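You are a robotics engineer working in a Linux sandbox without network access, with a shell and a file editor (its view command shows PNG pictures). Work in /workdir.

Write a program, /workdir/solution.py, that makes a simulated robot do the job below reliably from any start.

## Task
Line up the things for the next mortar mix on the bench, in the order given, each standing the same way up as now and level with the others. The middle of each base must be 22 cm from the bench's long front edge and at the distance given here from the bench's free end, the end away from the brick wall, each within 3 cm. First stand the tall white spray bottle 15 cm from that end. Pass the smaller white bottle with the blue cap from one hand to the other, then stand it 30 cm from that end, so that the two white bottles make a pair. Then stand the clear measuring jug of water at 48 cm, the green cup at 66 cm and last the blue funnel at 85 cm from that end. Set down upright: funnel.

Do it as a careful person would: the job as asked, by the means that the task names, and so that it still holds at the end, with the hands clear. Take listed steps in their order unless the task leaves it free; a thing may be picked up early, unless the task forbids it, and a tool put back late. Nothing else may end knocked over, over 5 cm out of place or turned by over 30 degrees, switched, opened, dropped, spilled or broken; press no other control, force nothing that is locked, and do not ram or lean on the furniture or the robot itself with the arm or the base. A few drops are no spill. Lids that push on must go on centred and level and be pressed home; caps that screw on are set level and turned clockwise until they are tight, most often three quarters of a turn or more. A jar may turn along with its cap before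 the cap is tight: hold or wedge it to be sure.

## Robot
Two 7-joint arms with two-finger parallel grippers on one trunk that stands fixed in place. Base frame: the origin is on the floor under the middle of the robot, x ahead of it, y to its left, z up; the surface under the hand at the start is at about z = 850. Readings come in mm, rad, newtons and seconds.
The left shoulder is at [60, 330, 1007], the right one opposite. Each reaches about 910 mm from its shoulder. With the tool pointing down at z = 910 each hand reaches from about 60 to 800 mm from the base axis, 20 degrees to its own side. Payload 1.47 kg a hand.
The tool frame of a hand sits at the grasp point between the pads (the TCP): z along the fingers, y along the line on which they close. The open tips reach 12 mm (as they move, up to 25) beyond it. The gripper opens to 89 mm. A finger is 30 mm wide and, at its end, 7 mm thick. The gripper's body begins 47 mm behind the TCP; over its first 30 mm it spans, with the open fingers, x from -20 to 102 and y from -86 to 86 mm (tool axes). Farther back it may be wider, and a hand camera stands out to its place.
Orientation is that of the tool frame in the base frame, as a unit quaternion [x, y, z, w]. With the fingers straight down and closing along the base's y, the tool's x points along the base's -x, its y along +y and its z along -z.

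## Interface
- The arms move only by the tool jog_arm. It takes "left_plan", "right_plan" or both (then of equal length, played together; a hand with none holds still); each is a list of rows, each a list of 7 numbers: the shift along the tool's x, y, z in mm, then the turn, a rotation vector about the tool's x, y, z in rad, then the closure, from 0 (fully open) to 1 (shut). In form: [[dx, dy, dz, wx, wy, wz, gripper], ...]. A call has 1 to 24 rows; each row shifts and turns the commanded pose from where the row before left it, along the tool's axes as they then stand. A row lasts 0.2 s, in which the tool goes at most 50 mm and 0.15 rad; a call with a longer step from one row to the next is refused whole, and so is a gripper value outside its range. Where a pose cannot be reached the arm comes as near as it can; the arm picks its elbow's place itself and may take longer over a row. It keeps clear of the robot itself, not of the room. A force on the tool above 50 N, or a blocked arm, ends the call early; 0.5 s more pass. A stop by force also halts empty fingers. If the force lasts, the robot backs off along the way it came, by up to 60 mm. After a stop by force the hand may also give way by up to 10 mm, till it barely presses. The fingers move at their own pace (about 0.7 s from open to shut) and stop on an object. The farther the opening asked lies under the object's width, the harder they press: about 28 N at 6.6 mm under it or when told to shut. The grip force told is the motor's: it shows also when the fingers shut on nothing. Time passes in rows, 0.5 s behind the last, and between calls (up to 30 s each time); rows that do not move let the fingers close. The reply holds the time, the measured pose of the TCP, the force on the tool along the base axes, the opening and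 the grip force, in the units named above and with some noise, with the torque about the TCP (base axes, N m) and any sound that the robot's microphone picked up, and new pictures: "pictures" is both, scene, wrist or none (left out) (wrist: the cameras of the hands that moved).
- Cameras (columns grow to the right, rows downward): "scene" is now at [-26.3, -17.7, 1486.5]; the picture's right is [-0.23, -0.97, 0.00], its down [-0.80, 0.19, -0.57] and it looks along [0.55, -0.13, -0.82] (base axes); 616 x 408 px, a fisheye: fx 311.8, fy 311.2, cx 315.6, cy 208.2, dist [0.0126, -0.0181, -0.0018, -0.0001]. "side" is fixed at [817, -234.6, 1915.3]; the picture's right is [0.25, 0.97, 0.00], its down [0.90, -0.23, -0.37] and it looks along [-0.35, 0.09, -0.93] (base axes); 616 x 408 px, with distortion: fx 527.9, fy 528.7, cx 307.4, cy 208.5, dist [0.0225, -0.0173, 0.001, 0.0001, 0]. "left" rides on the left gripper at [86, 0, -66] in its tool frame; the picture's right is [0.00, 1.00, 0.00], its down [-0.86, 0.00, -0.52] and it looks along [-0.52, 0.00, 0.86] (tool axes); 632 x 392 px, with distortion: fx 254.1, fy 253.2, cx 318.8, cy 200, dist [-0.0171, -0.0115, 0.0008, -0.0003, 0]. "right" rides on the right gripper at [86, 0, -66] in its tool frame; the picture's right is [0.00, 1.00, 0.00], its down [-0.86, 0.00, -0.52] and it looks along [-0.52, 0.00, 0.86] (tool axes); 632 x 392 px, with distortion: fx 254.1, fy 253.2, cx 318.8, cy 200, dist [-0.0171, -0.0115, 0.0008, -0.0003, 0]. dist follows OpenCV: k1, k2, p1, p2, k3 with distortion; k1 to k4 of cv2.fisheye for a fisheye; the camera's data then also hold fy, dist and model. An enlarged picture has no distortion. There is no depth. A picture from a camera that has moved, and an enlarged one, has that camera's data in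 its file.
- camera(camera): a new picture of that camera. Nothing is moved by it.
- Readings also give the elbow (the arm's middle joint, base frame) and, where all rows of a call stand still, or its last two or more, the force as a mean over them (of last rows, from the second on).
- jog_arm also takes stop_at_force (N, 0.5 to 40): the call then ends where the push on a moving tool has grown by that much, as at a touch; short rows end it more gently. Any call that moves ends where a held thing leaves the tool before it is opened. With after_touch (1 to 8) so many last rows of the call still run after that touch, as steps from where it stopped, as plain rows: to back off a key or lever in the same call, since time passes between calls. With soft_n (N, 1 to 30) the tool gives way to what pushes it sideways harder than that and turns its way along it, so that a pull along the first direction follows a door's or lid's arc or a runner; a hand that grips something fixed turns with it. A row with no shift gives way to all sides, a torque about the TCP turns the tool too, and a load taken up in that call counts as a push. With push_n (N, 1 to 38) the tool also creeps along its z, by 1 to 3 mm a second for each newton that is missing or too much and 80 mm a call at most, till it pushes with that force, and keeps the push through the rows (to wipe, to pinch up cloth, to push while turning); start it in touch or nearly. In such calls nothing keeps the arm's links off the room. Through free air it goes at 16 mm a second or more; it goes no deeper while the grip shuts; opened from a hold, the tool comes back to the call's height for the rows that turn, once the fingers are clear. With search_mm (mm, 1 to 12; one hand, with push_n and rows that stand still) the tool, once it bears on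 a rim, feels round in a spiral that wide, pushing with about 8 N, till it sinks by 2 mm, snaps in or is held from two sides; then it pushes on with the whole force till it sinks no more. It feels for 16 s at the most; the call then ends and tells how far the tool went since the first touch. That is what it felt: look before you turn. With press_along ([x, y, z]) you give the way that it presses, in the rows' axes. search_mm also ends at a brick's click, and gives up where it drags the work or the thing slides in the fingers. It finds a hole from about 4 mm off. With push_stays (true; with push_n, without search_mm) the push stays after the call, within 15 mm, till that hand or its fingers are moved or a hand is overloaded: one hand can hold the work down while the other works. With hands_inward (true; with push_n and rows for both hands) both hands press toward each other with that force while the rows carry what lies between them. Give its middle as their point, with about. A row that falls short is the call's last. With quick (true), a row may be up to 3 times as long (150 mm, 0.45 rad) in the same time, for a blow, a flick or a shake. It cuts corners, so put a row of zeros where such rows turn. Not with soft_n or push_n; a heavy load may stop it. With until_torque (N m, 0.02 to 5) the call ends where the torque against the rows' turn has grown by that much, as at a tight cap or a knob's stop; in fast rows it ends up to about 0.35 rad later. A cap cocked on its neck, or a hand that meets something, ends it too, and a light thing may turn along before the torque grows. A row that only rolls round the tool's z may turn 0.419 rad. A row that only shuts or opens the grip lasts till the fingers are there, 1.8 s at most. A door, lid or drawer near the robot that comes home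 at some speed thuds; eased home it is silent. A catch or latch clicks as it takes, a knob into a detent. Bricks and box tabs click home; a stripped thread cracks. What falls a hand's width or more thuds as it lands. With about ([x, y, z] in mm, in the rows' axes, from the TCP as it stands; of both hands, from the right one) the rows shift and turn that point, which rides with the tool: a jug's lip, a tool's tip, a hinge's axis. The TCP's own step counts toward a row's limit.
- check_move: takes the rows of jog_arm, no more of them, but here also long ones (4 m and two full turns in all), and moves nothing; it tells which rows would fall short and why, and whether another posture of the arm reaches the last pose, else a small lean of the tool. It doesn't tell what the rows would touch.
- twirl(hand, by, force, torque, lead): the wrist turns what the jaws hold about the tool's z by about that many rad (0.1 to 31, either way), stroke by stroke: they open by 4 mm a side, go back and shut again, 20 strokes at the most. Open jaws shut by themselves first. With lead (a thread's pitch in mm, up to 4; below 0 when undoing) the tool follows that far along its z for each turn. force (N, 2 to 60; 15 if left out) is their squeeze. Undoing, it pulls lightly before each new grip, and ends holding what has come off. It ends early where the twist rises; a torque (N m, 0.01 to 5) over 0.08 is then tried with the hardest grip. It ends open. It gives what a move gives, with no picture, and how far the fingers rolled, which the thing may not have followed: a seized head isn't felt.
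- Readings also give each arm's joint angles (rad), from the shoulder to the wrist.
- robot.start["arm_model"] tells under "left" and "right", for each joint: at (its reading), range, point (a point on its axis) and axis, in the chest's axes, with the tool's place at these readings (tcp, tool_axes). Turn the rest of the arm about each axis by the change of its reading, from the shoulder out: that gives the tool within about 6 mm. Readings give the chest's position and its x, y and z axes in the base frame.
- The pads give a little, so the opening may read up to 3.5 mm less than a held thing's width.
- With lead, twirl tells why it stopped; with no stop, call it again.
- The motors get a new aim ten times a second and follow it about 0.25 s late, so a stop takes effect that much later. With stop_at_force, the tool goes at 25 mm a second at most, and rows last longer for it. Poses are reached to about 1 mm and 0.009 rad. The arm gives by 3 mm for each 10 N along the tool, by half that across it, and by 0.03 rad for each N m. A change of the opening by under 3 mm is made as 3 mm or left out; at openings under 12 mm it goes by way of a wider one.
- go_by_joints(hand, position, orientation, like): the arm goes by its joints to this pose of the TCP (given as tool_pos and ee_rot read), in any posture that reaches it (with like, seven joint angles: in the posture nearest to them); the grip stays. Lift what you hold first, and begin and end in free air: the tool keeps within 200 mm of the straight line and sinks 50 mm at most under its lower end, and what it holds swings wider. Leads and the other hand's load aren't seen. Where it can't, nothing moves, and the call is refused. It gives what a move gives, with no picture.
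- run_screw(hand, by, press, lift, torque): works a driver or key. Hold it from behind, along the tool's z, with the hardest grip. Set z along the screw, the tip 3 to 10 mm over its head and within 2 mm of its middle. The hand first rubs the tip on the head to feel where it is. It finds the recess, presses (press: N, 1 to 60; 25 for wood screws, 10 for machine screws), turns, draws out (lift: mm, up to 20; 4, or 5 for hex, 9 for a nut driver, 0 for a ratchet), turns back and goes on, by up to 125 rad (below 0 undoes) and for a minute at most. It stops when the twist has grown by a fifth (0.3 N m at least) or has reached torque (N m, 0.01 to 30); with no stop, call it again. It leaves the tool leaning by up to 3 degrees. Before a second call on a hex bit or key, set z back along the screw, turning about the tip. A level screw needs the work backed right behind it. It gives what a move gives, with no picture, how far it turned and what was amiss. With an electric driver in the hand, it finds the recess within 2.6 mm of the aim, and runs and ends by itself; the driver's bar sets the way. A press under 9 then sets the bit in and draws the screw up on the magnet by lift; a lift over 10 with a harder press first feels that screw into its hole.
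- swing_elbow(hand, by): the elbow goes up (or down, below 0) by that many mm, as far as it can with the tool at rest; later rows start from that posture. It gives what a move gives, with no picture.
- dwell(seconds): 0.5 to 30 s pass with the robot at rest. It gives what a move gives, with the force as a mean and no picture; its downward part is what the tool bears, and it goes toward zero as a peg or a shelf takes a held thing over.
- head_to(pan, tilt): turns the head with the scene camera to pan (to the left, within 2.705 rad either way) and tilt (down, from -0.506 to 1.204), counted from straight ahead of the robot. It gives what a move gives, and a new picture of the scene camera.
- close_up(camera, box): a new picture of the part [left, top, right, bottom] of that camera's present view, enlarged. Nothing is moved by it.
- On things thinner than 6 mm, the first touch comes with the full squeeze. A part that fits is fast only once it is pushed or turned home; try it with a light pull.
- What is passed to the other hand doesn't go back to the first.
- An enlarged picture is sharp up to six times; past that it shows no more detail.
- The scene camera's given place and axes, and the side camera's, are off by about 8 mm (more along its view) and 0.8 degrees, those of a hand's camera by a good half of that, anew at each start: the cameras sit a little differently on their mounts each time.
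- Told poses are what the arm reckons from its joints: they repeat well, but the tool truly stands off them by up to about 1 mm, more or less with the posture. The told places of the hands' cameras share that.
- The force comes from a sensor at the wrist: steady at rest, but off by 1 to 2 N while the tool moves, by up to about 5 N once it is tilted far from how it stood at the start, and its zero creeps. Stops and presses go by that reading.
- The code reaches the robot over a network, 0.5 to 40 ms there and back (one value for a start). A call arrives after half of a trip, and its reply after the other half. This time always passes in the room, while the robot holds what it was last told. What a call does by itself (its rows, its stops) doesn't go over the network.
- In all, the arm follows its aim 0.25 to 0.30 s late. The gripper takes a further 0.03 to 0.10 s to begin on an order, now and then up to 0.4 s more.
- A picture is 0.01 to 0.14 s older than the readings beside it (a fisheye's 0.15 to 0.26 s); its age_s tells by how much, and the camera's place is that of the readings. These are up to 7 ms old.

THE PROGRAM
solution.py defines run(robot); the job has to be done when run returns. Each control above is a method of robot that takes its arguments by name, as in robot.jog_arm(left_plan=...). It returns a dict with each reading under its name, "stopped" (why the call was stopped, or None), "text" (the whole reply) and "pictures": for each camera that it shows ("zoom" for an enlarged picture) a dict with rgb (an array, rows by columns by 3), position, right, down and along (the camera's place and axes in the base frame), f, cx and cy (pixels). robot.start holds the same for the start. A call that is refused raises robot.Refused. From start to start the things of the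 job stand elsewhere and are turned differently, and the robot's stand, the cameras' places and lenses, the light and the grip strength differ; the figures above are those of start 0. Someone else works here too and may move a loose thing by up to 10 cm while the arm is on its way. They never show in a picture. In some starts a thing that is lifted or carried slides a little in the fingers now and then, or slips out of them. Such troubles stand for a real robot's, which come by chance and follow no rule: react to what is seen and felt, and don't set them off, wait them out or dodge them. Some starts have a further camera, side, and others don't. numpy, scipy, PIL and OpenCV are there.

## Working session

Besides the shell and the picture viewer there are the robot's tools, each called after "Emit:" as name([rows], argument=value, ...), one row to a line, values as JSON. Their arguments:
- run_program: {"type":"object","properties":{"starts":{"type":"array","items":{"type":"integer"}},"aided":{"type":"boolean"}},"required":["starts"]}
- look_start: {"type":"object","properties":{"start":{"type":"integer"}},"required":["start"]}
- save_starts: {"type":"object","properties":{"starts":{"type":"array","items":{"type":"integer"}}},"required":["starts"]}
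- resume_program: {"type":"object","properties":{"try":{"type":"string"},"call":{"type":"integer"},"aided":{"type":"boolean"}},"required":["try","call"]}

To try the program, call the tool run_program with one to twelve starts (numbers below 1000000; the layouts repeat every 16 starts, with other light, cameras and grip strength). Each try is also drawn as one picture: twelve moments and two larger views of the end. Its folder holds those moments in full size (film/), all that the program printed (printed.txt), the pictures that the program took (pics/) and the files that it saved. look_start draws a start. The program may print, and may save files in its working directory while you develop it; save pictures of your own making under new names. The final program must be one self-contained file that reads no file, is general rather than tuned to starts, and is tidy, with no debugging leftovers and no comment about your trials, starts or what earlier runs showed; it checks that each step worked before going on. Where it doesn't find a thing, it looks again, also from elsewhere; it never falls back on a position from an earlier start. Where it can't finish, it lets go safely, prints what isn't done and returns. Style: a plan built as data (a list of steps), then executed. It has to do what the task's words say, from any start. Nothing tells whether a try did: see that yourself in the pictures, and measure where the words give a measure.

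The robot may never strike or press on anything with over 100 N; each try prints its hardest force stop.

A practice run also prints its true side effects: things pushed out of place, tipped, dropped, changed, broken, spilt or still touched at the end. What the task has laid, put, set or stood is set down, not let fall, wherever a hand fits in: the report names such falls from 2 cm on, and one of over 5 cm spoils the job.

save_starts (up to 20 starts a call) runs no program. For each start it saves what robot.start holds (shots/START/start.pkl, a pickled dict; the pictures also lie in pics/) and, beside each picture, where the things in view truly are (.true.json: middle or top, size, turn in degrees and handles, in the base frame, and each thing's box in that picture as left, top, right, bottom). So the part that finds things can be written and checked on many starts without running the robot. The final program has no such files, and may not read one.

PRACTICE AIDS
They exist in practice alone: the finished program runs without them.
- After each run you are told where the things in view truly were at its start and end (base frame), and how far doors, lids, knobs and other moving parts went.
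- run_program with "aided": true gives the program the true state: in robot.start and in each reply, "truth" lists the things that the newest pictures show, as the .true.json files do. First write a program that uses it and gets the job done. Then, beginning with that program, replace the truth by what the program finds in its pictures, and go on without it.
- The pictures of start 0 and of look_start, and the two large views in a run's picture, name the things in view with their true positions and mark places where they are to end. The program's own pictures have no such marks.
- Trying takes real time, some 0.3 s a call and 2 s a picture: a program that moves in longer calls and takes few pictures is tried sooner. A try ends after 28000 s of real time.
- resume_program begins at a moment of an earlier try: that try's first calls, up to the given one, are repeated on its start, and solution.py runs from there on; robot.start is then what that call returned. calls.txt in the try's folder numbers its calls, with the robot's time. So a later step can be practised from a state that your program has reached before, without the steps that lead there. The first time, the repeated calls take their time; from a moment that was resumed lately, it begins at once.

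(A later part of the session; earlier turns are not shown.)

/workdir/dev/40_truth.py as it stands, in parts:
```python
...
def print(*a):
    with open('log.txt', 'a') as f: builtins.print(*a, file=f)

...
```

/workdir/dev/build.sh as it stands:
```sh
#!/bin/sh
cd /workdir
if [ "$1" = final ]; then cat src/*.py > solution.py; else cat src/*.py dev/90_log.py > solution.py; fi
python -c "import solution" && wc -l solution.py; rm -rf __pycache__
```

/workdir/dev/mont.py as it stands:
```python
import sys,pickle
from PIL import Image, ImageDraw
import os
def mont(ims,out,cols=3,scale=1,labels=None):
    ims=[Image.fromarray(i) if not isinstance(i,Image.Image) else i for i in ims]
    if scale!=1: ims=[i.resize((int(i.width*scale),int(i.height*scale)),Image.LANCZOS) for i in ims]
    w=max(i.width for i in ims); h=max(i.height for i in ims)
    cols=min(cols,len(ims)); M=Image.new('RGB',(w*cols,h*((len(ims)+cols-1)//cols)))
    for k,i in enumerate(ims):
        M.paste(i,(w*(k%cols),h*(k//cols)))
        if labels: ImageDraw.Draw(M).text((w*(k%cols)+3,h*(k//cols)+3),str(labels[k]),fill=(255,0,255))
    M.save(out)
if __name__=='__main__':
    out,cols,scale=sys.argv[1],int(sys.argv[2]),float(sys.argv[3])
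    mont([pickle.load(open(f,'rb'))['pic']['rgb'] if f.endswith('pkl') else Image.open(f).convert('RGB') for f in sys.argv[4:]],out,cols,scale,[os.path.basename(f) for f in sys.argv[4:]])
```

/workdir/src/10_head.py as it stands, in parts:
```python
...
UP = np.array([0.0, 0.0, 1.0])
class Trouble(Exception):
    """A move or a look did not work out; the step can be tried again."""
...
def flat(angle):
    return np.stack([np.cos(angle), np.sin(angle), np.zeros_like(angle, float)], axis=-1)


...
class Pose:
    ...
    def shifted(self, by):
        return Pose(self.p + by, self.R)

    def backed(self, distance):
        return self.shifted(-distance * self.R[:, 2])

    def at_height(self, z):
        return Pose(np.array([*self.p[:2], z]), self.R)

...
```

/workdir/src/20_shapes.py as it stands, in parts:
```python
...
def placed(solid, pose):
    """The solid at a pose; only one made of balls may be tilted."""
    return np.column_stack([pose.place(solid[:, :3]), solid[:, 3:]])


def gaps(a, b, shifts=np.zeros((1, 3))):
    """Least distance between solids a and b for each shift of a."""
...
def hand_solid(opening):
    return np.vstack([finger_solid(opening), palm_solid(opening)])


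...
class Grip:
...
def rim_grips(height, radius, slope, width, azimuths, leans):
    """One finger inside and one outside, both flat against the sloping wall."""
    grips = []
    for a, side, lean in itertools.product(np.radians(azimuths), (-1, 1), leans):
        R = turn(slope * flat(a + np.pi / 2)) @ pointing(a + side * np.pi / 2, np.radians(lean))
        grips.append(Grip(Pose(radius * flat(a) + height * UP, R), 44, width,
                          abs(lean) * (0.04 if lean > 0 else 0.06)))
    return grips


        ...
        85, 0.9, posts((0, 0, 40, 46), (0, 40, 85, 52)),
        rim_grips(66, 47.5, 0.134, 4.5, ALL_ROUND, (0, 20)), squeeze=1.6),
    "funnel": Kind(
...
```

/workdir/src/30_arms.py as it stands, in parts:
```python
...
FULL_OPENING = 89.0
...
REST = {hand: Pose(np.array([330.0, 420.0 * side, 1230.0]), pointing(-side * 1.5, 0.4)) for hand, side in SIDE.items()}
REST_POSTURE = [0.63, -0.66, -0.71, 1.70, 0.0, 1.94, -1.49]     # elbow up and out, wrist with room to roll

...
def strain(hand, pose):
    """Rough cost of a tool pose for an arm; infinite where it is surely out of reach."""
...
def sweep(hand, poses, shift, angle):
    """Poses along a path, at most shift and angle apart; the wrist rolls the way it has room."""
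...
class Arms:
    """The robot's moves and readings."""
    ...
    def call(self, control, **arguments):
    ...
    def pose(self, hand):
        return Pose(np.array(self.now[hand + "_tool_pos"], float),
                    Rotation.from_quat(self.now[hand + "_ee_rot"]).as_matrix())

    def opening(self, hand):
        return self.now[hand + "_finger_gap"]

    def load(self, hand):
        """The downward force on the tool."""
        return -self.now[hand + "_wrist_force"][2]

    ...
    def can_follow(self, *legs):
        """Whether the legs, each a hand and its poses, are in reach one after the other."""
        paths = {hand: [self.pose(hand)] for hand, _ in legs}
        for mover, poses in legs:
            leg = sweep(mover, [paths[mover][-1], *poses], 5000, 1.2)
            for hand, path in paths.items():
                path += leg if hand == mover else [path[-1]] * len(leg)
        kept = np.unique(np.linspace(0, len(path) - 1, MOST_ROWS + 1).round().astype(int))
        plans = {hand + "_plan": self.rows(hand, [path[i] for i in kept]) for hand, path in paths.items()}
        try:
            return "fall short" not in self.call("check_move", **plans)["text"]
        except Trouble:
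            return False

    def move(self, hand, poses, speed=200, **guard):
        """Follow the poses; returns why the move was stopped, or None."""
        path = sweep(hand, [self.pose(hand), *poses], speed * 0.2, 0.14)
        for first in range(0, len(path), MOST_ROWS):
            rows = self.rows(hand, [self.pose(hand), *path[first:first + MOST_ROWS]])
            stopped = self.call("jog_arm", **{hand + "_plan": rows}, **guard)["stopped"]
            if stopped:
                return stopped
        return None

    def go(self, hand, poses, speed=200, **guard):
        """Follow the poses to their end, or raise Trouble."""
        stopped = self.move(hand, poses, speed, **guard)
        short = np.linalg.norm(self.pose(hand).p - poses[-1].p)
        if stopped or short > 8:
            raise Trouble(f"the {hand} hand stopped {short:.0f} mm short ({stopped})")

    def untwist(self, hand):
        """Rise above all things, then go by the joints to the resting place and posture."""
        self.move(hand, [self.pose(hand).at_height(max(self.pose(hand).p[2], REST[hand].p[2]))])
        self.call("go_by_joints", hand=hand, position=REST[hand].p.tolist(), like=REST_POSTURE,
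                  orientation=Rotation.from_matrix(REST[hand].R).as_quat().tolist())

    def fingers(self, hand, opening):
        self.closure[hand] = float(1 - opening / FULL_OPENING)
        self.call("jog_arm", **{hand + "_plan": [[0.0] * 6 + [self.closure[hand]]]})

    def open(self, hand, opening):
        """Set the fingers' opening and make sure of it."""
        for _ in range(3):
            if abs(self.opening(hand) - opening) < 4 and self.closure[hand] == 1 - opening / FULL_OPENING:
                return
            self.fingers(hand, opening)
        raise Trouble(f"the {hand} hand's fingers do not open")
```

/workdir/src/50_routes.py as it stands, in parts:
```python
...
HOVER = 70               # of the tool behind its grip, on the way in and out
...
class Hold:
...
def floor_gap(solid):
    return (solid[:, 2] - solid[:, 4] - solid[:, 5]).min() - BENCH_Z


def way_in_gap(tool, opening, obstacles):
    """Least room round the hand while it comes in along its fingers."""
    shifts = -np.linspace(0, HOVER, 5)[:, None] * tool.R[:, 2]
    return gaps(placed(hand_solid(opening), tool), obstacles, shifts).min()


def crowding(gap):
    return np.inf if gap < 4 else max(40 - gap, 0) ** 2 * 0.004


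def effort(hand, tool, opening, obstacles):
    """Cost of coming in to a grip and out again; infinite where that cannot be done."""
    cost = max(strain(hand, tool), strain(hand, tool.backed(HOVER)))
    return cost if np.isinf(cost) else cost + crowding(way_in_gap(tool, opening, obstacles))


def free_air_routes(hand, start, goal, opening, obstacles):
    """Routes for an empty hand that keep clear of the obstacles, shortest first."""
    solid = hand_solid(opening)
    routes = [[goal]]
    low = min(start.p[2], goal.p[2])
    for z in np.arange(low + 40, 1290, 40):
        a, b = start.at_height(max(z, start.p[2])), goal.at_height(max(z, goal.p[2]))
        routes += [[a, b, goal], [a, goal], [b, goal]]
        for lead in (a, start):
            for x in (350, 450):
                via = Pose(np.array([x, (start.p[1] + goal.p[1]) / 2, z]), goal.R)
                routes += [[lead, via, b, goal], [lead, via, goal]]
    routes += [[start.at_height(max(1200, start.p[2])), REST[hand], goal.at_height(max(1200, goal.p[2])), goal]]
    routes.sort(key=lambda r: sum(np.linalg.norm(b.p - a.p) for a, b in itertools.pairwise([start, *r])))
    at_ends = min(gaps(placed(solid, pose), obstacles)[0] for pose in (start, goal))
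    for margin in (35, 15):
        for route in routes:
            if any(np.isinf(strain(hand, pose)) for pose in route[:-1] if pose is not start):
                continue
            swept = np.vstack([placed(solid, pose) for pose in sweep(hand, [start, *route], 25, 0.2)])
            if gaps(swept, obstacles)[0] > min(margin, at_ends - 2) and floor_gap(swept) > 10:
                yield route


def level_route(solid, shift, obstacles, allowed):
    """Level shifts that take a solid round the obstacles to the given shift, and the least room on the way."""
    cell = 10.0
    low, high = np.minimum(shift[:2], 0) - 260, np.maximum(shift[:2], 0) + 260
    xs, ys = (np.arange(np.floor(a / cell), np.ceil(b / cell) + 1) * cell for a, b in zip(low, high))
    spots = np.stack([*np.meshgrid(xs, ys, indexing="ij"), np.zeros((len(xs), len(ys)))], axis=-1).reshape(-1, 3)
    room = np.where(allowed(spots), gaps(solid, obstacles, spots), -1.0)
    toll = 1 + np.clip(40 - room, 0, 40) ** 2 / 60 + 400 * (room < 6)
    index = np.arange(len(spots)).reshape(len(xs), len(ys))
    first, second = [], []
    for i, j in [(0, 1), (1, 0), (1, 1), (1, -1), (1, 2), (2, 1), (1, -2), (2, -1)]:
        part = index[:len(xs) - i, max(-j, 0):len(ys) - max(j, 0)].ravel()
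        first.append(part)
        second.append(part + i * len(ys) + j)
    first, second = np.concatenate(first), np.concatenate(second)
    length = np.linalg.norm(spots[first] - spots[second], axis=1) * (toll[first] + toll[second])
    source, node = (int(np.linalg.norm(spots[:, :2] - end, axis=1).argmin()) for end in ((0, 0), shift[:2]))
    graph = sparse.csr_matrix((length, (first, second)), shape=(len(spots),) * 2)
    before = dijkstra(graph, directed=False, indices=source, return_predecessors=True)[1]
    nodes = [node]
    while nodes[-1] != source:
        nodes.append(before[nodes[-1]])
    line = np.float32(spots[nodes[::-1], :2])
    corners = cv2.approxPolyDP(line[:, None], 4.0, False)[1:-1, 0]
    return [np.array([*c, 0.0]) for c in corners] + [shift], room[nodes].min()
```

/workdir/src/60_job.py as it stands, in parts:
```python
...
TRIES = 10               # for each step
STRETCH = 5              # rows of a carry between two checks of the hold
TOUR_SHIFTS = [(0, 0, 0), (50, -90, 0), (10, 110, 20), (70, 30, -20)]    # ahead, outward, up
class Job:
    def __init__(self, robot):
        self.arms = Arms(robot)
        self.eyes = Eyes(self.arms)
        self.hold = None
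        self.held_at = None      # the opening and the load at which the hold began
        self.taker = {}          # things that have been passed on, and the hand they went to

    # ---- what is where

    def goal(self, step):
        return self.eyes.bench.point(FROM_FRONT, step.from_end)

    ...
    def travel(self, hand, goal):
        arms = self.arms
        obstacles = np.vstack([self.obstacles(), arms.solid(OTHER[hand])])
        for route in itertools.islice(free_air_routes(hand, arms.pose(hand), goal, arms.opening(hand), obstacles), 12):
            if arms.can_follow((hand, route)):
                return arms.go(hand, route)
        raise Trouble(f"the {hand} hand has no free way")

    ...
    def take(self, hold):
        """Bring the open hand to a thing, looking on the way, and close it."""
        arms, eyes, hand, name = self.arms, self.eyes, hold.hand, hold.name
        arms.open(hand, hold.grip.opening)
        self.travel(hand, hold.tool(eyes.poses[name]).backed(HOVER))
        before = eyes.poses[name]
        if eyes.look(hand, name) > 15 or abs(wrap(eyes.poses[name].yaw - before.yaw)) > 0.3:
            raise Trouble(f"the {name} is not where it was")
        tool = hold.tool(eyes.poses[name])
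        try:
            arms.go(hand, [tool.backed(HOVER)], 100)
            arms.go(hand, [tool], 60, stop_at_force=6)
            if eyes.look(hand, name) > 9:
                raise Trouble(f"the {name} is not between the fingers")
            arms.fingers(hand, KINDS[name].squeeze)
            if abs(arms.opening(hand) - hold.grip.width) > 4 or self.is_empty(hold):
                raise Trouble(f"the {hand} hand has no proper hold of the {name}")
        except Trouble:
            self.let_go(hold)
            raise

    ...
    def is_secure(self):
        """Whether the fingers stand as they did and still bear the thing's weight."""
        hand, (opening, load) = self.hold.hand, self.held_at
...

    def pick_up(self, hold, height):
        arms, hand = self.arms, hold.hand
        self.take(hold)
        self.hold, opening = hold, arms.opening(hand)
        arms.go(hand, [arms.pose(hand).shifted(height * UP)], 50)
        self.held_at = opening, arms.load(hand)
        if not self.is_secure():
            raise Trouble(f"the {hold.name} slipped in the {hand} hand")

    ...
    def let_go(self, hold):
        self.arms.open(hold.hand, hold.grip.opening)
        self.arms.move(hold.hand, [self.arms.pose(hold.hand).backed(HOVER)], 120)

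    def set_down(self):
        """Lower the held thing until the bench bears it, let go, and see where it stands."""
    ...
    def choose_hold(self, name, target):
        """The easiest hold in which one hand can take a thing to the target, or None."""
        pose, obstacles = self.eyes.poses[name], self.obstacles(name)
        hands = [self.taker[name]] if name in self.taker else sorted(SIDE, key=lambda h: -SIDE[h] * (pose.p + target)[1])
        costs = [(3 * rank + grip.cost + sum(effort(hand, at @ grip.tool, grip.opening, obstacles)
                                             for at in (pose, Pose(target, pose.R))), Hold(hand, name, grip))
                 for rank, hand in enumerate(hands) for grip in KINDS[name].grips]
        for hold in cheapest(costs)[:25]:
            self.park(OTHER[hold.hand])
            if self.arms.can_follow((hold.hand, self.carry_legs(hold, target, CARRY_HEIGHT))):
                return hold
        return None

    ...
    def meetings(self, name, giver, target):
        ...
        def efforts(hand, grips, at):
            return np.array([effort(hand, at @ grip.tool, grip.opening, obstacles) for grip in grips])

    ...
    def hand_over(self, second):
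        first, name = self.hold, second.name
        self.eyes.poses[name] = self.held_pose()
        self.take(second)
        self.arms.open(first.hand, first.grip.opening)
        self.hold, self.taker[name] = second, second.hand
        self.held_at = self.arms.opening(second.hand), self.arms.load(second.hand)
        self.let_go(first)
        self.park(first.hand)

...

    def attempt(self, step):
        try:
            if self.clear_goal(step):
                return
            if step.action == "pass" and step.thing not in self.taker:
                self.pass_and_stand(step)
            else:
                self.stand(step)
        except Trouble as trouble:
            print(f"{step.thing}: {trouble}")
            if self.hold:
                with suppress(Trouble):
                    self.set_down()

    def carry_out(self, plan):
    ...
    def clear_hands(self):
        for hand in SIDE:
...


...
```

Emit:
resume_program(try="010_start38", call=216, aided=true)

```text
start 38: the program ran to its end; ended at 269 s after 18 calls; force stops 0; side effects: none; picture: runs/012_start38/film.png
truly, at the start (base frame, mm): spray bottle middle [413.0, 160.0, 985.0], turned -90.0 degrees; front of the bench top [440.0, -350.0, 850.0], turned -90.0 degrees; plasticiser bottle middle [402.0, -371.0, 932.0], turned 8.0 degrees; measuring jug middle [604.0, -159.0, 922.0], turned -90.0 degrees; mixing cup middle [515.0, -386.0, 893.0], turned 85.0 degrees; funnel middle [390.0, -74.0, 912.0], turned -90.0 degrees; spray bottle trigger middle [413.0, 197.0, 1075.0], turned to -0.0 degrees (shut 0.0, open 20.0); bottle cap middle [402.0, -371.0, 1010.0], turned 8.0 degrees; bench scale tare button middle [716.0, 150.0, 914.0], slid to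 -0.0 (shut 0.0, open 2.0)
truly, at the end (base frame, mm): spray bottle middle [531.0, 402.0, 985.0], turned -90.0 degrees; front of the bench top [440.0, -350.0, 850.0], turned -90.0 degrees; plasticiser bottle middle [378.0, 117.0, 932.0], turned 15.0 degrees; measuring jug middle [604.0, -159.0, 922.0], turned -90.0 degrees; mixing cup middle [515.0, -386.0, 893.0], turned 85.0 degrees; funnel middle [390.0, -74.0, 912.0], turned -90.0 degrees; bottle cap middle [378.0, 117.0, 1010.0], turned 15.0 degrees; spray bottle trigger middle [531.0, 438.0, 1075.0], turned to -0.0 degrees (shut 0.0, open 20.0); bench scale tare button middle [716.0, 150.0, 914.0], slid to -0.0 (shut 0.0, open 2.0)
truly, parts that move: spray bottle trigger turns from 0 (shut) to 20 (open) degrees: -0 at the start, -0 to -0 on the way, -0 at the end; bench scale tare button slides from 0 (shut) to 2 (open) mm: -0 at the start, -0 to -0 on the way, -0 at the end; power isolator turns from -90 (shut) to 0 (open) degrees: 0 at the start, 0 to 0 on the way, 0 at the end; belt direction switch turns from -40 (shut) to 40 (open) degrees: 40 at the start, 40 to 40 on the way, 40 at the end; belt speed dial turns from -60 (shut) to 60 (open) degrees: 0 at the start, 0 to 0 on the way, 0 at the end; start button slides from 0 (shut) to 5 (open) mm: -0 at the start, -0 to -0 on the way, -0 at the end; stop button slides from 0 (shut) to 5 (open) mm: -0 at the start, -0 to -0 on the way, -0 at the end
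start t 260.3 [ 381.  102. 1052.] [0.1, -0.4, -3.3] [0.03, 0.01, 0.01] 38.0 27.3 [381.0, 109.0, 959.0] 6 [873.0, 1045.0]
stopped in row 7 (right hand): the force on the tool changed by as much as was asked; the commanded pose now lies on the row's line, as far along as the tool got
down t 262.4 [ 381.  102. 1029.] [0.1, -0.2, -2.8] [0.0, 0.03, 0.01] 38.0 28.1 [381.0, 109.0, 935.0] 6 [850.0, 1021.0]
open 34 t 263.6 [ 381.  102. 1029.] [0.1, -0.2, -3.1] [0.0, 0.02, 0.01] 38.0 14.6 [381.0, 109.0, 935.0] 5 [850.0, 1021.0]
open 40 t 264.9 [ 381.  102. 1028.] [0.0, -0.1, -1.1] [0.04, 0.01, 0.01] 40.4 0.1 [381.0, 110.0, 935.0] 6 [850.0, 1021.0]
open 44 t 265.7 [ 382.  101. 1028.] [0.2, -0.3, -2.5] [-0.01, 0.02, 0.01] 44.0 0.1 [380.0, 111.0, 935.0] 5 [850.0, 1021.0]
open 50 t 266.6 [ 382.  102. 1030.] [-0.1, 0.4, 0.4] [0.08, 0.05, 0.0] 50.4 0.0 [380.0, 113.0, 934.0] 4 [850.0, 1019.0]
open 60 t 267.6 [ 382.  102. 1028.] [0.0, 0.1, -0.4] [0.05, 0.03, 0.0] 60.4 0.2 [379.0, 115.0, 933.0] 2 [850.0, 1017.0]
open 75 t 268.5 [ 382.  102. 1028.] [0.2, -0.3, -0.1] [0.05, 0.03, 0.01] 75.2 0.1 [378.0, 117.0, 932.0] 0 [850.0, 1015.0]
```

```bash
cd /workdir; cat > dev/x_rel.py <<'EOF'

def run(robot):
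    a=Arms(robot); h='right'; a.closure[h]=1.0
    def show(tag,r):
        for t in r.get('truth',[]):
            if t['name']=='plasticiser bottle':
                print(tag,'t',a.now['time'],np.round(a.pose(h).p),a.now[h+'_wrist_force'],a.now[h+'_torque'],a.opening(h),a.now[h+'_gripper_force'],t['centre'],t.get('tilt'),t['foot_top_z'])
    def pic(tag):
        r=a.call('camera',camera='right'); show(tag,r)
    a.move(h,[a.pose(h).shifted(-45*UP)],25,stop_at_force=3); pic('down')
    a.call('jog_arm',right_plan=[[0.]*6+[1-o/89] for o in np.linspace(38,75,10)[1:]]); pic('ramp')
    a.call('dwell',seconds=1); pic('later')
EOF
cat src/10_head.py src/20_shapes.py src/30_arms.py dev/x_rel.py > solution.py; python dev/mont.py /tmp/m.png 3 0.8 runs/012_start38/pics/*zoom.png
```

```text
(no output)
```

Emit:
resume_program(try="010_start38", call=216, aided=true)

```text
start 38: the program ran to its end; ended at 267 s after 6 calls; force stops 0; side effects: admix bottle/cap is still touched; picture: runs/013_start38/film.png
truly, at the start (base frame, mm): spray bottle middle [413.0, 160.0, 985.0], turned -90.0 degrees; front of the bench top [440.0, -350.0, 850.0], turned -90.0 degrees; plasticiser bottle middle [402.0, -371.0, 932.0], turned 8.0 degrees; measuring jug middle [604.0, -159.0, 922.0], turned -90.0 degrees; mixing cup middle [515.0, -386.0, 893.0], turned 85.0 degrees; funnel middle [390.0, -74.0, 912.0], turned -90.0 degrees; spray bottle trigger middle [413.0, 197.0, 1075.0], turned to -0.0 degrees (shut 0.0, open 20.0); bottle cap middle [402.0, -371.0, 1010.0], turned 8.0 degrees; bench scale tare button middle [716.0, 150.0, 914.0], slid to -0.0 (shut 0.0, open 2.0)
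truly, at the end (base frame, mm): spray bottle middle [531.0, 402.0, 985.0], turned -90.0 degrees; front of the bench top [440.0, -350.0, 850.0], turned -90.0 degrees; plasticiser bottle middle [379.0, 122.0, 933.0], turned 15.0 degrees; measuring jug middle [604.0, -159.0, 922.0], turned -90.0 degrees; mixing cup middle [515.0, -386.0, 893.0], turned 85.0 degrees; funnel middle [390.0, -74.0, 912.0], turned -90.0 degrees; bottle cap middle [380.0, 121.0, 1011.0], turned 15.0 degrees; spray bottle trigger middle [531.0, 438.0, 1075.0], turned to -0.0 degrees (shut 0.0, open 20.0); bench scale tare button middle [716.0, 150.0, 914.0], slid to -0.0 (shut 0.0, open 2.0)
truly, parts that move: spray bottle trigger turns from 0 (shut) to 20 (open) degrees: -0 at the start, -0 to -0 on the way, -0 at the end; bench scale tare button slides from 0 (shut) to 2 (open) mm: -0 at the start, -0 to -0 on the way, -0 at the end
down t 262.2 [ 381.  102. 1029.] [0.1, -0.3, -2.4] [0.0, 0.04, 0.01] 38.0 28.3 [381.0, 109.0, 935.0] 5 [850.0, 1021.0]
ramp t 265.0 [ 381.  101. 1029.] [0.2, 0.4, -0.4] [0.01, 0.03, 0.0] 75.6 0.1 [379.0, 122.0, 933.0] 1 [850.0, 1016.0]
later t 266.5 [ 381.  101. 1029.] [0.2, 0.5, -0.5] [-0.01, 0.03, 0.0] 75.6 0.1 [379.0, 122.0, 933.0] 1 [850.0, 1016.0]
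```

View /tmp/m.png

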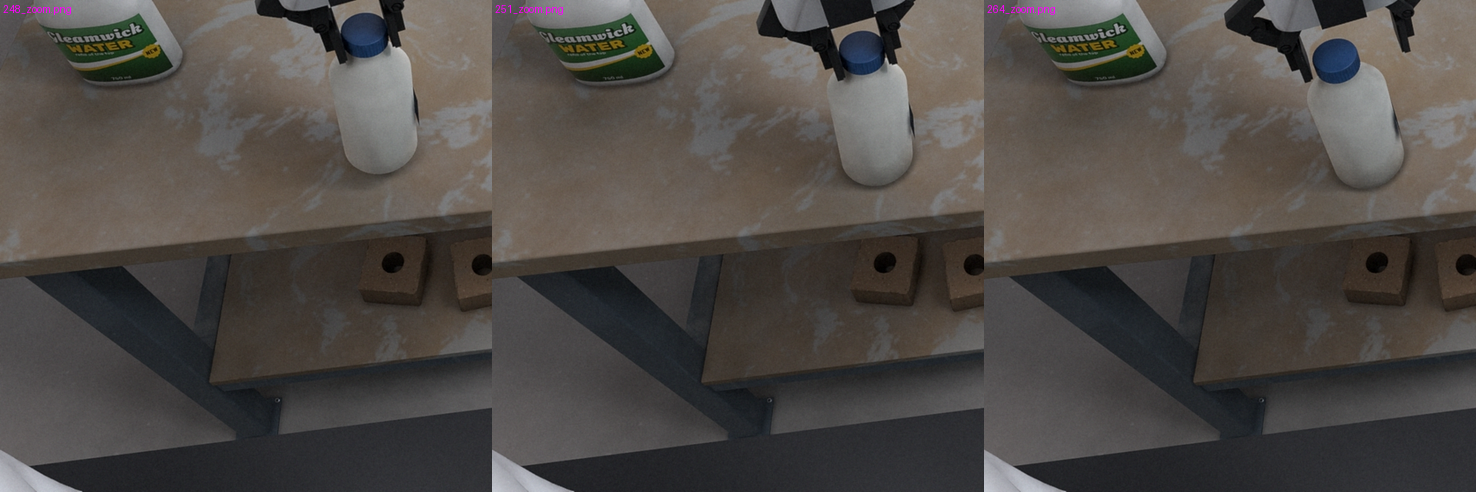

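```bash
cd /workdir; cp -r src dev/src_v1; python - <<'EOF'
import re
def sub(f, a, b):
    s=open(f).read(); assert s.count(a)==1, (f, a, s.count(a)); open(f,'w').write(s.replace(a,b))

# shapes
f='src/20_shapes.py'
sub(f,'''        grips.append(Grip(Pose(radius * flat(a) + height * UP, R), 44, width,
                          abs(lean) * (0.04 if lean > 0 else 0.06)))''','''        grips.append(Grip(Pose(radius * flat(a) + height * UP, R), 44, width + 0.06 * lean, 0.04 * lean))''')
sub(f,'squeeze=1.6','squeeze=1.9')

# arms
f='src/30_arms.py'
sub(f,'REST_POSTURE = [0.63, -0.66, -0.71, 1.70, 0.0, 1.94, -1.49]     # elbow up and out, wrist with room to roll',
      'REST_POSTURE = [-0.2, -0.4, -0.3, 1.7, 0.3, 2.0, -1.9]      # elbow up, no joint near its limit')
sub(f,'''    def untwist(self, hand):''','''    def withdraw(self, hand, distance):
        """Draw a hand back along its fingers or, where the arm cannot do that, straight up."""
        tool = self.pose(hand)
        back = tool.backed(distance)
        self.move(hand, [back if self.can_follow((hand, [back])) else tool.shifted(1.3 * distance * UP)], 120)

    def is_twisted(self, hand):
        return np.abs(np.subtract(self.now[hand + "_joint angles"], REST_POSTURE)).max() > 0.9

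    def untwist(self, hand):''')
sub(f,'''    def fingers(self, hand, opening):
        self.closure[hand] = float(1 - opening / FULL_OPENING)
        self.call("jog_arm", **{hand + "_plan": [[0.0] * 6 + [self.closure[hand]]]})

    def open(self, hand, opening):
        """Set the fingers' opening and make sure of it."""
        for _ in range(3):
            if abs(self.opening(hand) - opening) < 4 and self.closure[hand] == 1 - opening / FULL_OPENING:
                return
            self.fingers(hand, opening)
        raise Trouble(f"the {hand} hand's fingers do not open")''','''    def fingers(self, hand, opening, steps=1):
        rows = [[0.0] * 6 + [float(1 - width / FULL_OPENING)]
                for width in np.linspace(min(self.opening(hand), FULL_OPENING), opening, steps + 1)[1:]]
        self.closure[hand] = rows[-1][-1]
        self.call("jog_arm", **{hand + "_plan": rows})

    def open(self, hand, opening, pace=FULL_OPENING):
        """Set the fingers' opening, by pace at a time, and make sure of it."""
        for _ in range(3):
            missing = abs(self.opening(hand) - opening)
            if missing < 4 and self.closure[hand] == 1 - opening / FULL_OPENING:
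                return
            self.fingers(hand, opening, int(missing / pace) + 1)
        raise Trouble(f"the {hand} hand's fingers do not open")''')

# routes
f='src/50_routes.py'
s=open(f).read()
a=s.index('def free_air_routes'); b=s.index('def level_route')
s=s[:a]+'''def detours(hand, start, goal):
    """Ways from one pose to another, straight or over the top, shortest first."""
    ways = [[goal], [start.at_height(max(1200, start.p[2])), REST[hand], goal.at_height(max(1200, goal.p[2])), goal]]
    for z in np.arange(min(start.p[2], goal.p[2]) + 40, 1290, 40):
        rise, fall = start.at_height(max(z, start.p[2])), goal.at_height(max(z, goal.p[2]))
        ways += [[rise, fall, goal], [rise, goal], [fall, goal]]
        for lead, x in itertools.product((rise, start), (350, 450)):
            via = Pose(np.array([x, (start.p[1] + goal.p[1]) / 2, z]), goal.R)
            ways += [[lead, via, fall, goal], [lead, via, goal]]
    ways = [way for way in ways if all(pose is start or strain(hand, pose) < np.inf for pose in way[:-1])]
    return sorted(ways, key=lambda way: sum(np.linalg.norm(b.p - a.p) for a, b in itertools.pairwise([start, *way])))


def free_air_routes(hand, start, goal, opening, obstacles):
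    """Routes for an empty hand that keep clear of the obstacles, roomiest first."""
    solid = hand_solid(opening)

    def room(poses, wanted=lambda pose: 0):
        swept = np.vstack([placed(solid, pose) + (0, 0, 0, 0, 0, wanted(pose)) for pose in poses])
        return min(gaps(swept, obstacles)[0], floor_gap(swept))

    def gates(end):
        """Free poses at an end or straight out from it, each with the room that there is round it."""
        poses = [end, end.backed(80), end.shifted(80 * UP), end.backed(150)]
        return [(pose, room([pose])) for pose in poses
                if room([pose]) > 3 and room(sweep(hand, [end, pose], 20, 1)) > min(room([end]) - 2, 15)]

    if room([goal]) < 0:
        return
    for margin, *ends in itertools.product((35, 15), gates(start), gates(goal)):
        def wanted(pose):
            return min(margin, *(gap - 2 + 0.15 * np.linalg.norm(pose.p - gate.p) for gate, gap in ends))

        (out, _), (into, _) = ends
        clear = (way for way in detours(hand, out, into) if room(sweep(hand, [out, *way], 25, 0.2), wanted) > 0)
        for way in itertools.islice(clear, 3):
            yield [out] * (out is not start) + way + [goal] * (into is not goal)


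'''+s[b:]
s=s.replace('''def effort(hand, tool, opening, obstacles):
    """Cost of coming in to a grip and out again; infinite where that cannot be done."""
    cost = max(strain(hand, tool), strain(hand, tool.backed(HOVER)))
    return cost if np.isinf(cost) else cost + crowding(way_in_gap(tool, opening, obstacles))
''','''def likeness(a, b):
    """1 for equal poses, falling to 0 as they differ."""
    return np.exp(-(np.linalg.norm(a.p - b.p) / 80) ** 2 - (np.linalg.norm(a.R - b.R) / 0.7) ** 2)
''')
open(f,'w').write(s)

# job
f='src/60_job.py'
sub(f,'''        self.taker = {}          # things that have been passed on, and the hand they went to
''','''        self.taker = {}          # things that have been passed on, and the hand they went to
        self.aimed = []          # the hand and tool pose of this try's latest grip
        self.failed = []         # those of the grips that led to trouble
''')
sub(f,'''arms.opening(hand), obstacles), 12):''','''arms.opening(hand), obstacles), 24):''')
sub(f,'''            except Trouble:
                self.arms.untwist(hand)

    # ---- taking hold and letting go
''','''            except Trouble:
                self.arms.untwist(hand)
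        if self.arms.is_twisted(hand):
            self.arms.untwist(hand)

    # ---- taking hold and letting go

    def effort(self, hand, grip, thing_pose, obstacles):
        """Cost of coming in to a grip and out again; infinite where that cannot be done."""
        tool = thing_pose @ grip.tool
        cost = max(strain(hand, tool), strain(hand, tool.backed(HOVER)))
        if np.isinf(cost):
            return cost
        return (cost + crowding(way_in_gap(tool, grip.opening, obstacles))
                + 6 * sum(likeness(tool, earlier) for tried, earlier in self.failed if tried == hand))
''')
sub(f,'''        arms.open(hand, hold.grip.opening)
        self.travel(hand, hold.tool(eyes.poses[name]).backed(HOVER))
        before = eyes.poses[name]
''','''        before = eyes.poses[name]
        self.aimed = [(hand, hold.tool(before))]
        arms.open(hand, hold.grip.opening)
        self.travel(hand, hold.tool(before).backed(HOVER))
''')
sub(f,'''        self.hold, opening = hold, arms.opening(hand)
        arms.go(hand, [arms.pose(hand).shifted(height * UP)], 50)
        self.held_at = opening, arms.load(hand)
''','''        self.hold, self.held_at = hold, [arms.opening(hand), -np.inf]
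        arms.go(hand, [arms.pose(hand).shifted(height * UP)], 50)
        self.held_at[1] = arms.load(hand)
''')
sub(f,'''        self.arms.open(hold.hand, hold.grip.opening)
        self.arms.move(hold.hand, [self.arms.pose(hold.hand).backed(HOVER)], 120)
''','''        self.arms.open(hold.hand, hold.grip.opening, RELEASE_PACE)
        self.arms.withdraw(hold.hand, HOVER)
''')
sub(f,'''STRETCH = 5 ''','''RELEASE_PACE = 5         # of the fingers' opening, so that a leaning thing rights itself gently
STRETCH = 5 ''')
sub(f,'''sum(effort(hand, at @ grip.tool, grip.opening, obstacles)
                                             for at in (pose, Pose(target, pose.R))), Hold(hand, name, grip))''','''sum(self.effort(hand, grip, at, obstacles)
                                             for at in (pose, Pose(target, pose.R))), Hold(hand, name, grip))''')
sub(f,'''effort(hand, at @ grip.tool, grip.opening, obstacles) for grip in grips''','''self.effort(hand, grip, at, obstacles) for grip in grips''')
sub(f,'''        self.hold, self.taker[name] = second, second.hand
        self.held_at = self.arms.opening(second.hand), self.arms.load(second.hand)''','''        self.hold, self.taker[name] = second, second.hand
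        self.held_at = [self.arms.opening(second.hand), self.arms.load(second.hand)]''')
sub(f,'''    def attempt(self, step):
        try:
''','''    def attempt(self, step):
        self.aimed = []
        try:
''')
sub(f,'''            if self.hold:
                with suppress(Trouble):
                    self.set_down()
''','''            self.recover()

    def recover(self):
        """Put down what is held; unless it merely slipped, the next try starts afresh and by another grip."""
        slipped = self.hold and not self.is_secure()
        if self.hold:
            with suppress(Trouble):
                self.set_down()
        if not slipped:
            self.failed += self.aimed
            self.clear_hands()
''')
EOF
dev/build.sh
```

```text
1408 solution.py
```

Emit:
run_program(starts=[38,31,46,16,17,18], aided=true)

```text
start 38: the program ran to its end; ended at 237 s after 177 calls; force stops 0; side effects: none; picture: runs/014_start38/film.png
truly, at the start (base frame, mm): spray bottle middle [413.0, 160.0, 985.0], turned -90.0 degrees; front of the bench top [440.0, -350.0, 850.0], turned -90.0 degrees; plasticiser bottle middle [402.0, -371.0, 932.0], turned 8.0 degrees; measuring jug middle [604.0, -159.0, 922.0], turned -90.0 degrees; mixing cup middle [515.0, -386.0, 893.0], turned 85.0 degrees; funnel middle [390.0, -74.0, 912.0], turned -90.0 degrees; spray bottle trigger middle [413.0, 197.0, 1075.0], turned to -0.0 degrees (shut 0.0, open 20.0); bottle cap middle [402.0, -371.0, 1010.0], turned 8.0 degrees; bench scale tare button middle [716.0, 150.0, 914.0], slid to -0.0 (shut 0.0, open 2.0)
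truly, at the end (base frame, mm): spray bottle middle [530.0, 402.0, 985.0], turned -90.0 degrees; front of the bench top [440.0, -350.0, 850.0], turned -90.0 degrees; plasticiser bottle middle [532.0, 252.0, 932.0], turned 4.0 degrees; measuring jug middle [528.0, 59.0, 922.0], turned -90.0 degrees; mixing cup middle [528.0, -109.0, 893.0], turned 85.0 degrees; funnel middle [528.0, -306.0, 912.0], turned -90.0 degrees; spray bottle trigger middle [530.0, 439.0, 1075.0], turned to -0.0 degrees (shut 0.0, open 20.0); bottle cap middle [532.0, 252.0, 1010.0], turned 4.0 degrees
truly, parts that move: spray bottle trigger turns from 0 (shut) to 20 (open) degrees: -0 at the start, -0 to -0 on the way, -0 at the end; bench scale tare button slides from 0 (shut) to 2 (open) mm: -0 at the start, -0 to -0 on the way, -0 at the end; power isolator turns from -90 (shut) to 0 (open) degrees: 0 at the start, 0 to 0 on the way, 0 at the end; belt direction switch turns from -40 (shut) to 40 (open) degrees: 40 at the start, 40 to 40 on the way, 40 at the end; belt speed dial turns from -60 (shut) to 60 (open) degrees: 0 at the start, 0 to 0 on the way, 0 at the end; start button slides from 0 (shut) to 5 (open) mm: -0 at the start, -0 to -0 on the way, -0 at the end; stop button slides from 0 (shut) to 5 (open) mm: -0 at the start, -0 to -0 on the way, -0 at the end; emergency stop slides from 0 (shut) to 8 (open) mm: 0 at the start, 0 to 0 on the way, 0 at the end

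start 31: the program ran to its end; ended at 230 s after 175 calls; force stops 0; side effects: none; picture: runs/014_start31/film.png
truly, at the start (base frame, mm): spray bottle middle [496.0, 270.0, 985.0], turned -90.0 degrees; front of the bench top [490.0, -400.0, 850.0], turned -90.0 degrees; plasticiser bottle middle [426.0, -487.0, 932.0], turned 125.0 degrees; measuring jug middle [654.0, -221.0, 922.0], turned -90.0 degrees; mixing cup middle [442.0, -366.0, 893.0], turned 97.0 degrees; funnel middle [415.0, -172.0, 912.0], turned 89.0 degrees; bottle cap middle [426.0, -487.0, 1010.0], turned 125.0 degrees; spray bottle trigger middle [496.0, 307.0, 1075.0], turned to -0.0 degrees (shut 0.0, open 20.0)
truly, at the end (base frame, mm): spray bottle middle [580.0, 350.0, 985.0], turned -90.0 degrees; front of the bench top [490.0, -400.0, 850.0], turned -90.0 degrees; plasticiser bottle middle [578.0, 202.0, 932.0], turned 128.0 degrees; measuring jug middle [579.0, 8.0, 922.0], turned -90.0 degrees; mixing cup middle [579.0, -159.0, 893.0], turned 93.0 degrees; funnel middle [581.0, -339.0, 912.0], turned 88.0 degrees; spray bottle trigger middle [580.0, 386.0, 1075.0], turned to -0.0 degrees (shut 0.0, open 20.0); bottle cap middle [578.0, 202.0, 1010.0], turned 128.0 degrees
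truly, parts that move: spray bottle trigger turns from 0 (shut) to 20 (open) degrees: -0 at the start, -0 to -0 on the way, -0 at the end; bench scale tare button slides from 0 (shut) to 2 (open) mm: -0 at the start, -0 to -0 on the way, -0 at the end; agitator switch turns from -40 (shut) to 40 (open) degrees: -40 at the start, -40 to -40 on the way, -40 at the end; belt speed dial turns from -60 (shut) to 60 (open) degrees: 0 at the start, 0 to 0 on the way, 0 at the end; emergency stop slides from 0 (shut) to 8 (open) mm: 0 at the start, 0 to 0 on the way, 0 at the end; belt direction switch turns from -40 (shut) to 40 (open) degrees: 40 at the start, 40 to 40 on the way, 40 at the end; count reset button slides from 0 (shut) to 5 (open) mm: -0 at the start, -0 to -0 on the way, -0 at the end; power isolator turns from -90 (shut) to 0 (open) degrees: 0 at the start, 0 to 0 on the way, 0 at the end

start 46: the program ran to its end; ended at 232 s after 174 calls; force stops 0; side effects: none; picture: runs/014_start46/film.png
truly, at the start (base frame, mm): spray bottle middle [434.0, 153.0, 985.0], turned -90.0 degrees; front of the bench top [540.0, -400.0, 850.0], turned -90.0 degrees; plasticiser bottle middle [582.0, -246.0, 932.0], turned 95.0 degrees; measuring jug middle [840.0, -149.0, 922.0], turned -90.0 degrees; mixing cup middle [583.0, -443.0, 893.0], turned -51.0 degrees; funnel middle [490.0, -125.0, 912.0], turned -90.0 degrees; spray bottle trigger middle [434.0, 190.0, 1075.0], turned to -0.0 degrees (shut 0.0, open 20.0); bottle cap middle [582.0, -246.0, 1010.0], turned 95.0 degrees
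truly, at the end (base frame, mm): spray bottle middle [629.0, 349.0, 985.0], turned -90.0 degrees; front of the bench top [540.0, -400.0, 850.0], turned -90.0 degrees; plasticiser bottle middle [626.0, 199.0, 932.0], turned 96.0 degrees; measuring jug middle [625.0, 7.0, 922.0], turned -93.0 degrees; mixing cup middle [628.0, -164.0, 893.0], turned -55.0 degrees; funnel middle [631.0, -360.0, 912.0], turned -90.0 degrees; spray bottle trigger middle [629.0, 385.0, 1075.0], turned to -0.0 degrees (shut 0.0, open 20.0); bottle cap middle [626.0, 199.0, 1010.0], turned 96.0 degrees
truly, parts that move: spray bottle trigger turns from 0 (shut) to 20 (open) degrees: -0 at the start, -0 to -0 on the way, -0 at the end; bench scale tare button slides from 0 (shut) to 2 (open) mm: -0 at the start, -0 to -0 on the way, -0 at the end; belt direction switch turns from -40 (shut) to 40 (open) degrees: 40 at the start, 40 to 40 on the way, 40 at the end; power isolator turns from -90 (shut) to 0 (open) degrees: 0 at the start, 0 to 0 on the way, 0 at the end; belt speed dial turns from -60 (shut) to 60 (open) degrees: 0 at the start, 0 to 0 on the way, 0 at the end; stop button slides from 0 (shut) to 5 (open) mm: -0 at the start, -0 to -0 on the way, -0 at the end; start button slides from 0 (shut) to 5 (open) mm: -0 at the start, -0 to -0 on the way, -0 at the end; mortar pump slides from 0 (shut) to 35 (open) mm: -0 at the start, -0 to -0 on the way, -0 at the end

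start 16: the program ran to its end; ended at 252 s after 187 calls; force stops 0; side effects: none; picture: runs/014_start16/film.png
truly, at the start (base frame, mm): spray bottle middle [524.0, -43.0, 985.0], turned -90.0 degrees; front of the bench top [440.0, -450.0, 850.0], turned -90.0 degrees; plasticiser bottle middle [526.0, -365.0, 932.0], turned -39.0 degrees; measuring jug middle [665.0, -216.0, 922.0], turned -90.0 degrees; mixing cup middle [447.0, -552.0, 893.0], turned 2.0 degrees; funnel middle [390.0, -166.0, 912.0], turned -90.0 degrees; spray bottle trigger middle [524.0, -6.0, 1075.0], turned to -0.0 degrees (shut 0.0, open 20.0); bottle cap middle [526.0, -365.0, 1010.0], turned -39.0 degrees; bench scale tare button middle [716.0, 50.0, 914.0], slid to -0.0 (shut 0.0, open 2.0)
truly, at the end (base frame, mm): spray bottle middle [529.0, 302.0, 985.0], turned -90.0 degrees; front of the bench top [440.0, -450.0, 850.0], turned -90.0 degrees; plasticiser bottle middle [528.0, 151.0, 932.0], turned -39.0 degrees; measuring jug middle [526.0, -44.0, 922.0], turned -90.0 degrees; mixing cup middle [529.0, -211.0, 893.0], turned 5.0 degrees; funnel middle [531.0, -408.0, 912.0], turned -90.0 degrees; spray bottle trigger middle [529.0, 339.0, 1075.0], turned to -0.0 degrees (shut 0.0, open 20.0); bottle cap middle [528.0, 151.0, 1010.0], turned -39.0 degrees
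truly, parts that move: spray bottle trigger turns from 0 (shut) to 20 (open) degrees: -0 at the start, -0 to -0 on the way, -0 at the end; bench scale tare button slides from 0 (shut) to 2 (open) mm: -0 at the start, -0 to -0 on the way, -0 at the end; power isolator turns from -90 (shut) to 0 (open) degrees: 0 at the start, 0 to 0 on the way, 0 at the end; belt direction switch turns from -40 (shut) to 40 (open) degrees: 40 at the start, 40 to 40 on the way, 40 at the end; belt speed dial turns from -60 (shut) to 60 (open) degrees: 0 at the start, 0 to 0 on the way, 0 at the end; agitator switch turns from -40 (shut) to 40 (open) degrees: -40 at the start, -40 to -40 on the way, -40 at the end; count reset button slides from 0 (shut) to 5 (open) mm: -0 at the start, -0 to -0 on the way, -0 at the end; stop button slides from 0 (shut) to 5 (open) mm: -0 at the start, -0 to -0 on the way, -0 at the end

start 17: the program ran to its end; ended at 239 s after 179 calls; force stops 0; side effects: none; picture: runs/014_start17/film.png
truly, at the start (base frame, mm): spray bottle middle [498.0, 94.0, 985.0], turned -90.0 degrees; front of the bench top [490.0, -400.0, 850.0], turned -90.0 degrees; plasticiser bottle middle [410.0, -271.0, 932.0], turned -112.0 degrees; measuring jug middle [678.0, -188.0, 922.0], turned -90.0 degrees; mixing cup middle [566.0, -541.0, 893.0], turned 124.0 degrees; funnel middle [440.0, -130.0, 912.0], turned -90.0 degrees; spray bottle trigger middle [498.0, 131.0, 1075.0], turned to -0.0 degrees (shut 0.0, open 20.0); bottle cap middle [410.0, -271.0, 1010.0], turned -112.0 degrees
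truly, at the end (base frame, mm): spray bottle middle [577.0, 353.0, 985.0], turned -90.0 degrees; front of the bench top [490.0, -400.0, 850.0], turned -90.0 degrees; plasticiser bottle middle [580.0, 199.0, 932.0], turned -107.0 degrees; measuring jug middle [578.0, 7.0, 922.0], turned -88.0 degrees; mixing cup middle [581.0, -161.0, 893.0], turned 127.0 degrees; funnel middle [582.0, -358.0, 912.0], turned -90.0 degrees; spray bottle trigger middle [578.0, 389.0, 1075.0], turned to -0.0 degrees (shut 0.0, open 20.0); bottle cap middle [580.0, 199.0, 1010.0], turned -107.0 degrees
truly, parts that move: spray bottle trigger turns from 0 (shut) to 20 (open) degrees: -0 at the start, -0 to -0 on the way, -0 at the end; bench scale tare button slides from 0 (shut) to 2 (open) mm: -0 at the start, -0 to -0 on the way, -0 at the end; power isolator turns from -90 (shut) to 0 (open) degrees: 0 at the start, 0 to 0 on the way, 0 at the end; belt direction switch turns from -40 (shut) to 40 (open) degrees: 40 at the start, 40 to 40 on the way, 40 at the end; start button slides from 0 (shut) to 5 (open) mm: -0 at the start, -0 to -0 on the way, -0 at the end; belt speed dial turns from -60 (shut) to 60 (open) degrees: 0 at the start, 0 to 0 on the way, 0 at the end; stop button slides from 0 (shut) to 5 (open) mm: -0 at the start, -0 to -0 on the way, -0 at the end; agitator switch turns from -40 (shut) to 40 (open) degrees: -40 at the start, -40 to -40 on the way, -40 at the end

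start 18: the program ran to its end; ended at 236 s after 175 calls; force stops 0; side effects: none; picture: runs/014_start18/film.png
truly, at the start (base frame, mm): spray bottle middle [448.0, 222.0, 985.0], turned -90.0 degrees; front of the bench top [490.0, -350.0, 850.0], turned -90.0 degrees; plasticiser bottle middle [525.0, -252.0, 932.0], turned -86.0 degrees; measuring jug middle [652.0, -173.0, 922.0], turned -90.0 degrees; mixing cup middle [489.0, -431.0, 893.0], turned -79.0 degrees; funnel middle [438.0, -44.0, 912.0], turned 177.0 degrees; spray bottle trigger middle [448.0, 258.0, 1075.0], turned to -0.0 degrees (shut 0.0, open 20.0); bottle cap middle [525.0, -252.0, 1010.0], turned -86.0 degrees
truly, at the end (base frame, mm): spray bottle middle [576.0, 401.0, 985.0], turned -90.0 degrees; front of the bench top [490.0, -350.0, 850.0], turned -90.0 degrees; plasticiser bottle middle [582.0, 248.0, 932.0], turned -87.0 degrees; measuring jug middle [577.0, 55.0, 922.0], turned -92.0 degrees; mixing cup middle [580.0, -115.0, 893.0], turned -81.0 degrees; funnel middle [570.0, -300.0, 912.0], turned 177.0 degrees; spray bottle trigger middle [576.0, 438.0, 1075.0], turned to -0.0 degrees (shut 0.0, open 20.0); bottle cap middle [582.0, 248.0, 1010.0], turned -87.0 degrees
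truly, parts that move: spray bottle trigger turns from 0 (shut) to 20 (open) degrees: -0 at the start, -0 to -0 on the way, -0 at the end; bench scale tare button slides from 0 (shut) to 2 (open) mm: -0 at the start, -0 to -0 on the way, -0 at the end; belt direction switch turns from -40 (shut) to 40 (open) degrees: 40 at the start, 40 to 40 on the way, 40 at the end; belt speed dial turns from -60 (shut) to 60 (open) degrees: 0 at the start, 0 to 0 on the way, 0 at the end; power isolator turns from -90 (shut) to 0 (open) degrees: 0 at the start, 0 to 0 on the way, 0 at the end; agitator switch turns from -40 (shut) to 40 (open) degrees: -40 at the start, -40 to -40 on the way, -40 at the end; stop button slides from 0 (shut) to 5 (open) mm: -0 at the start, -0 to -0 on the way, -0 at the end; count reset button slides from 0 (shut) to 5 (open) mm: -0 at the start, -0 to -0 on the way, -0 at the end
```

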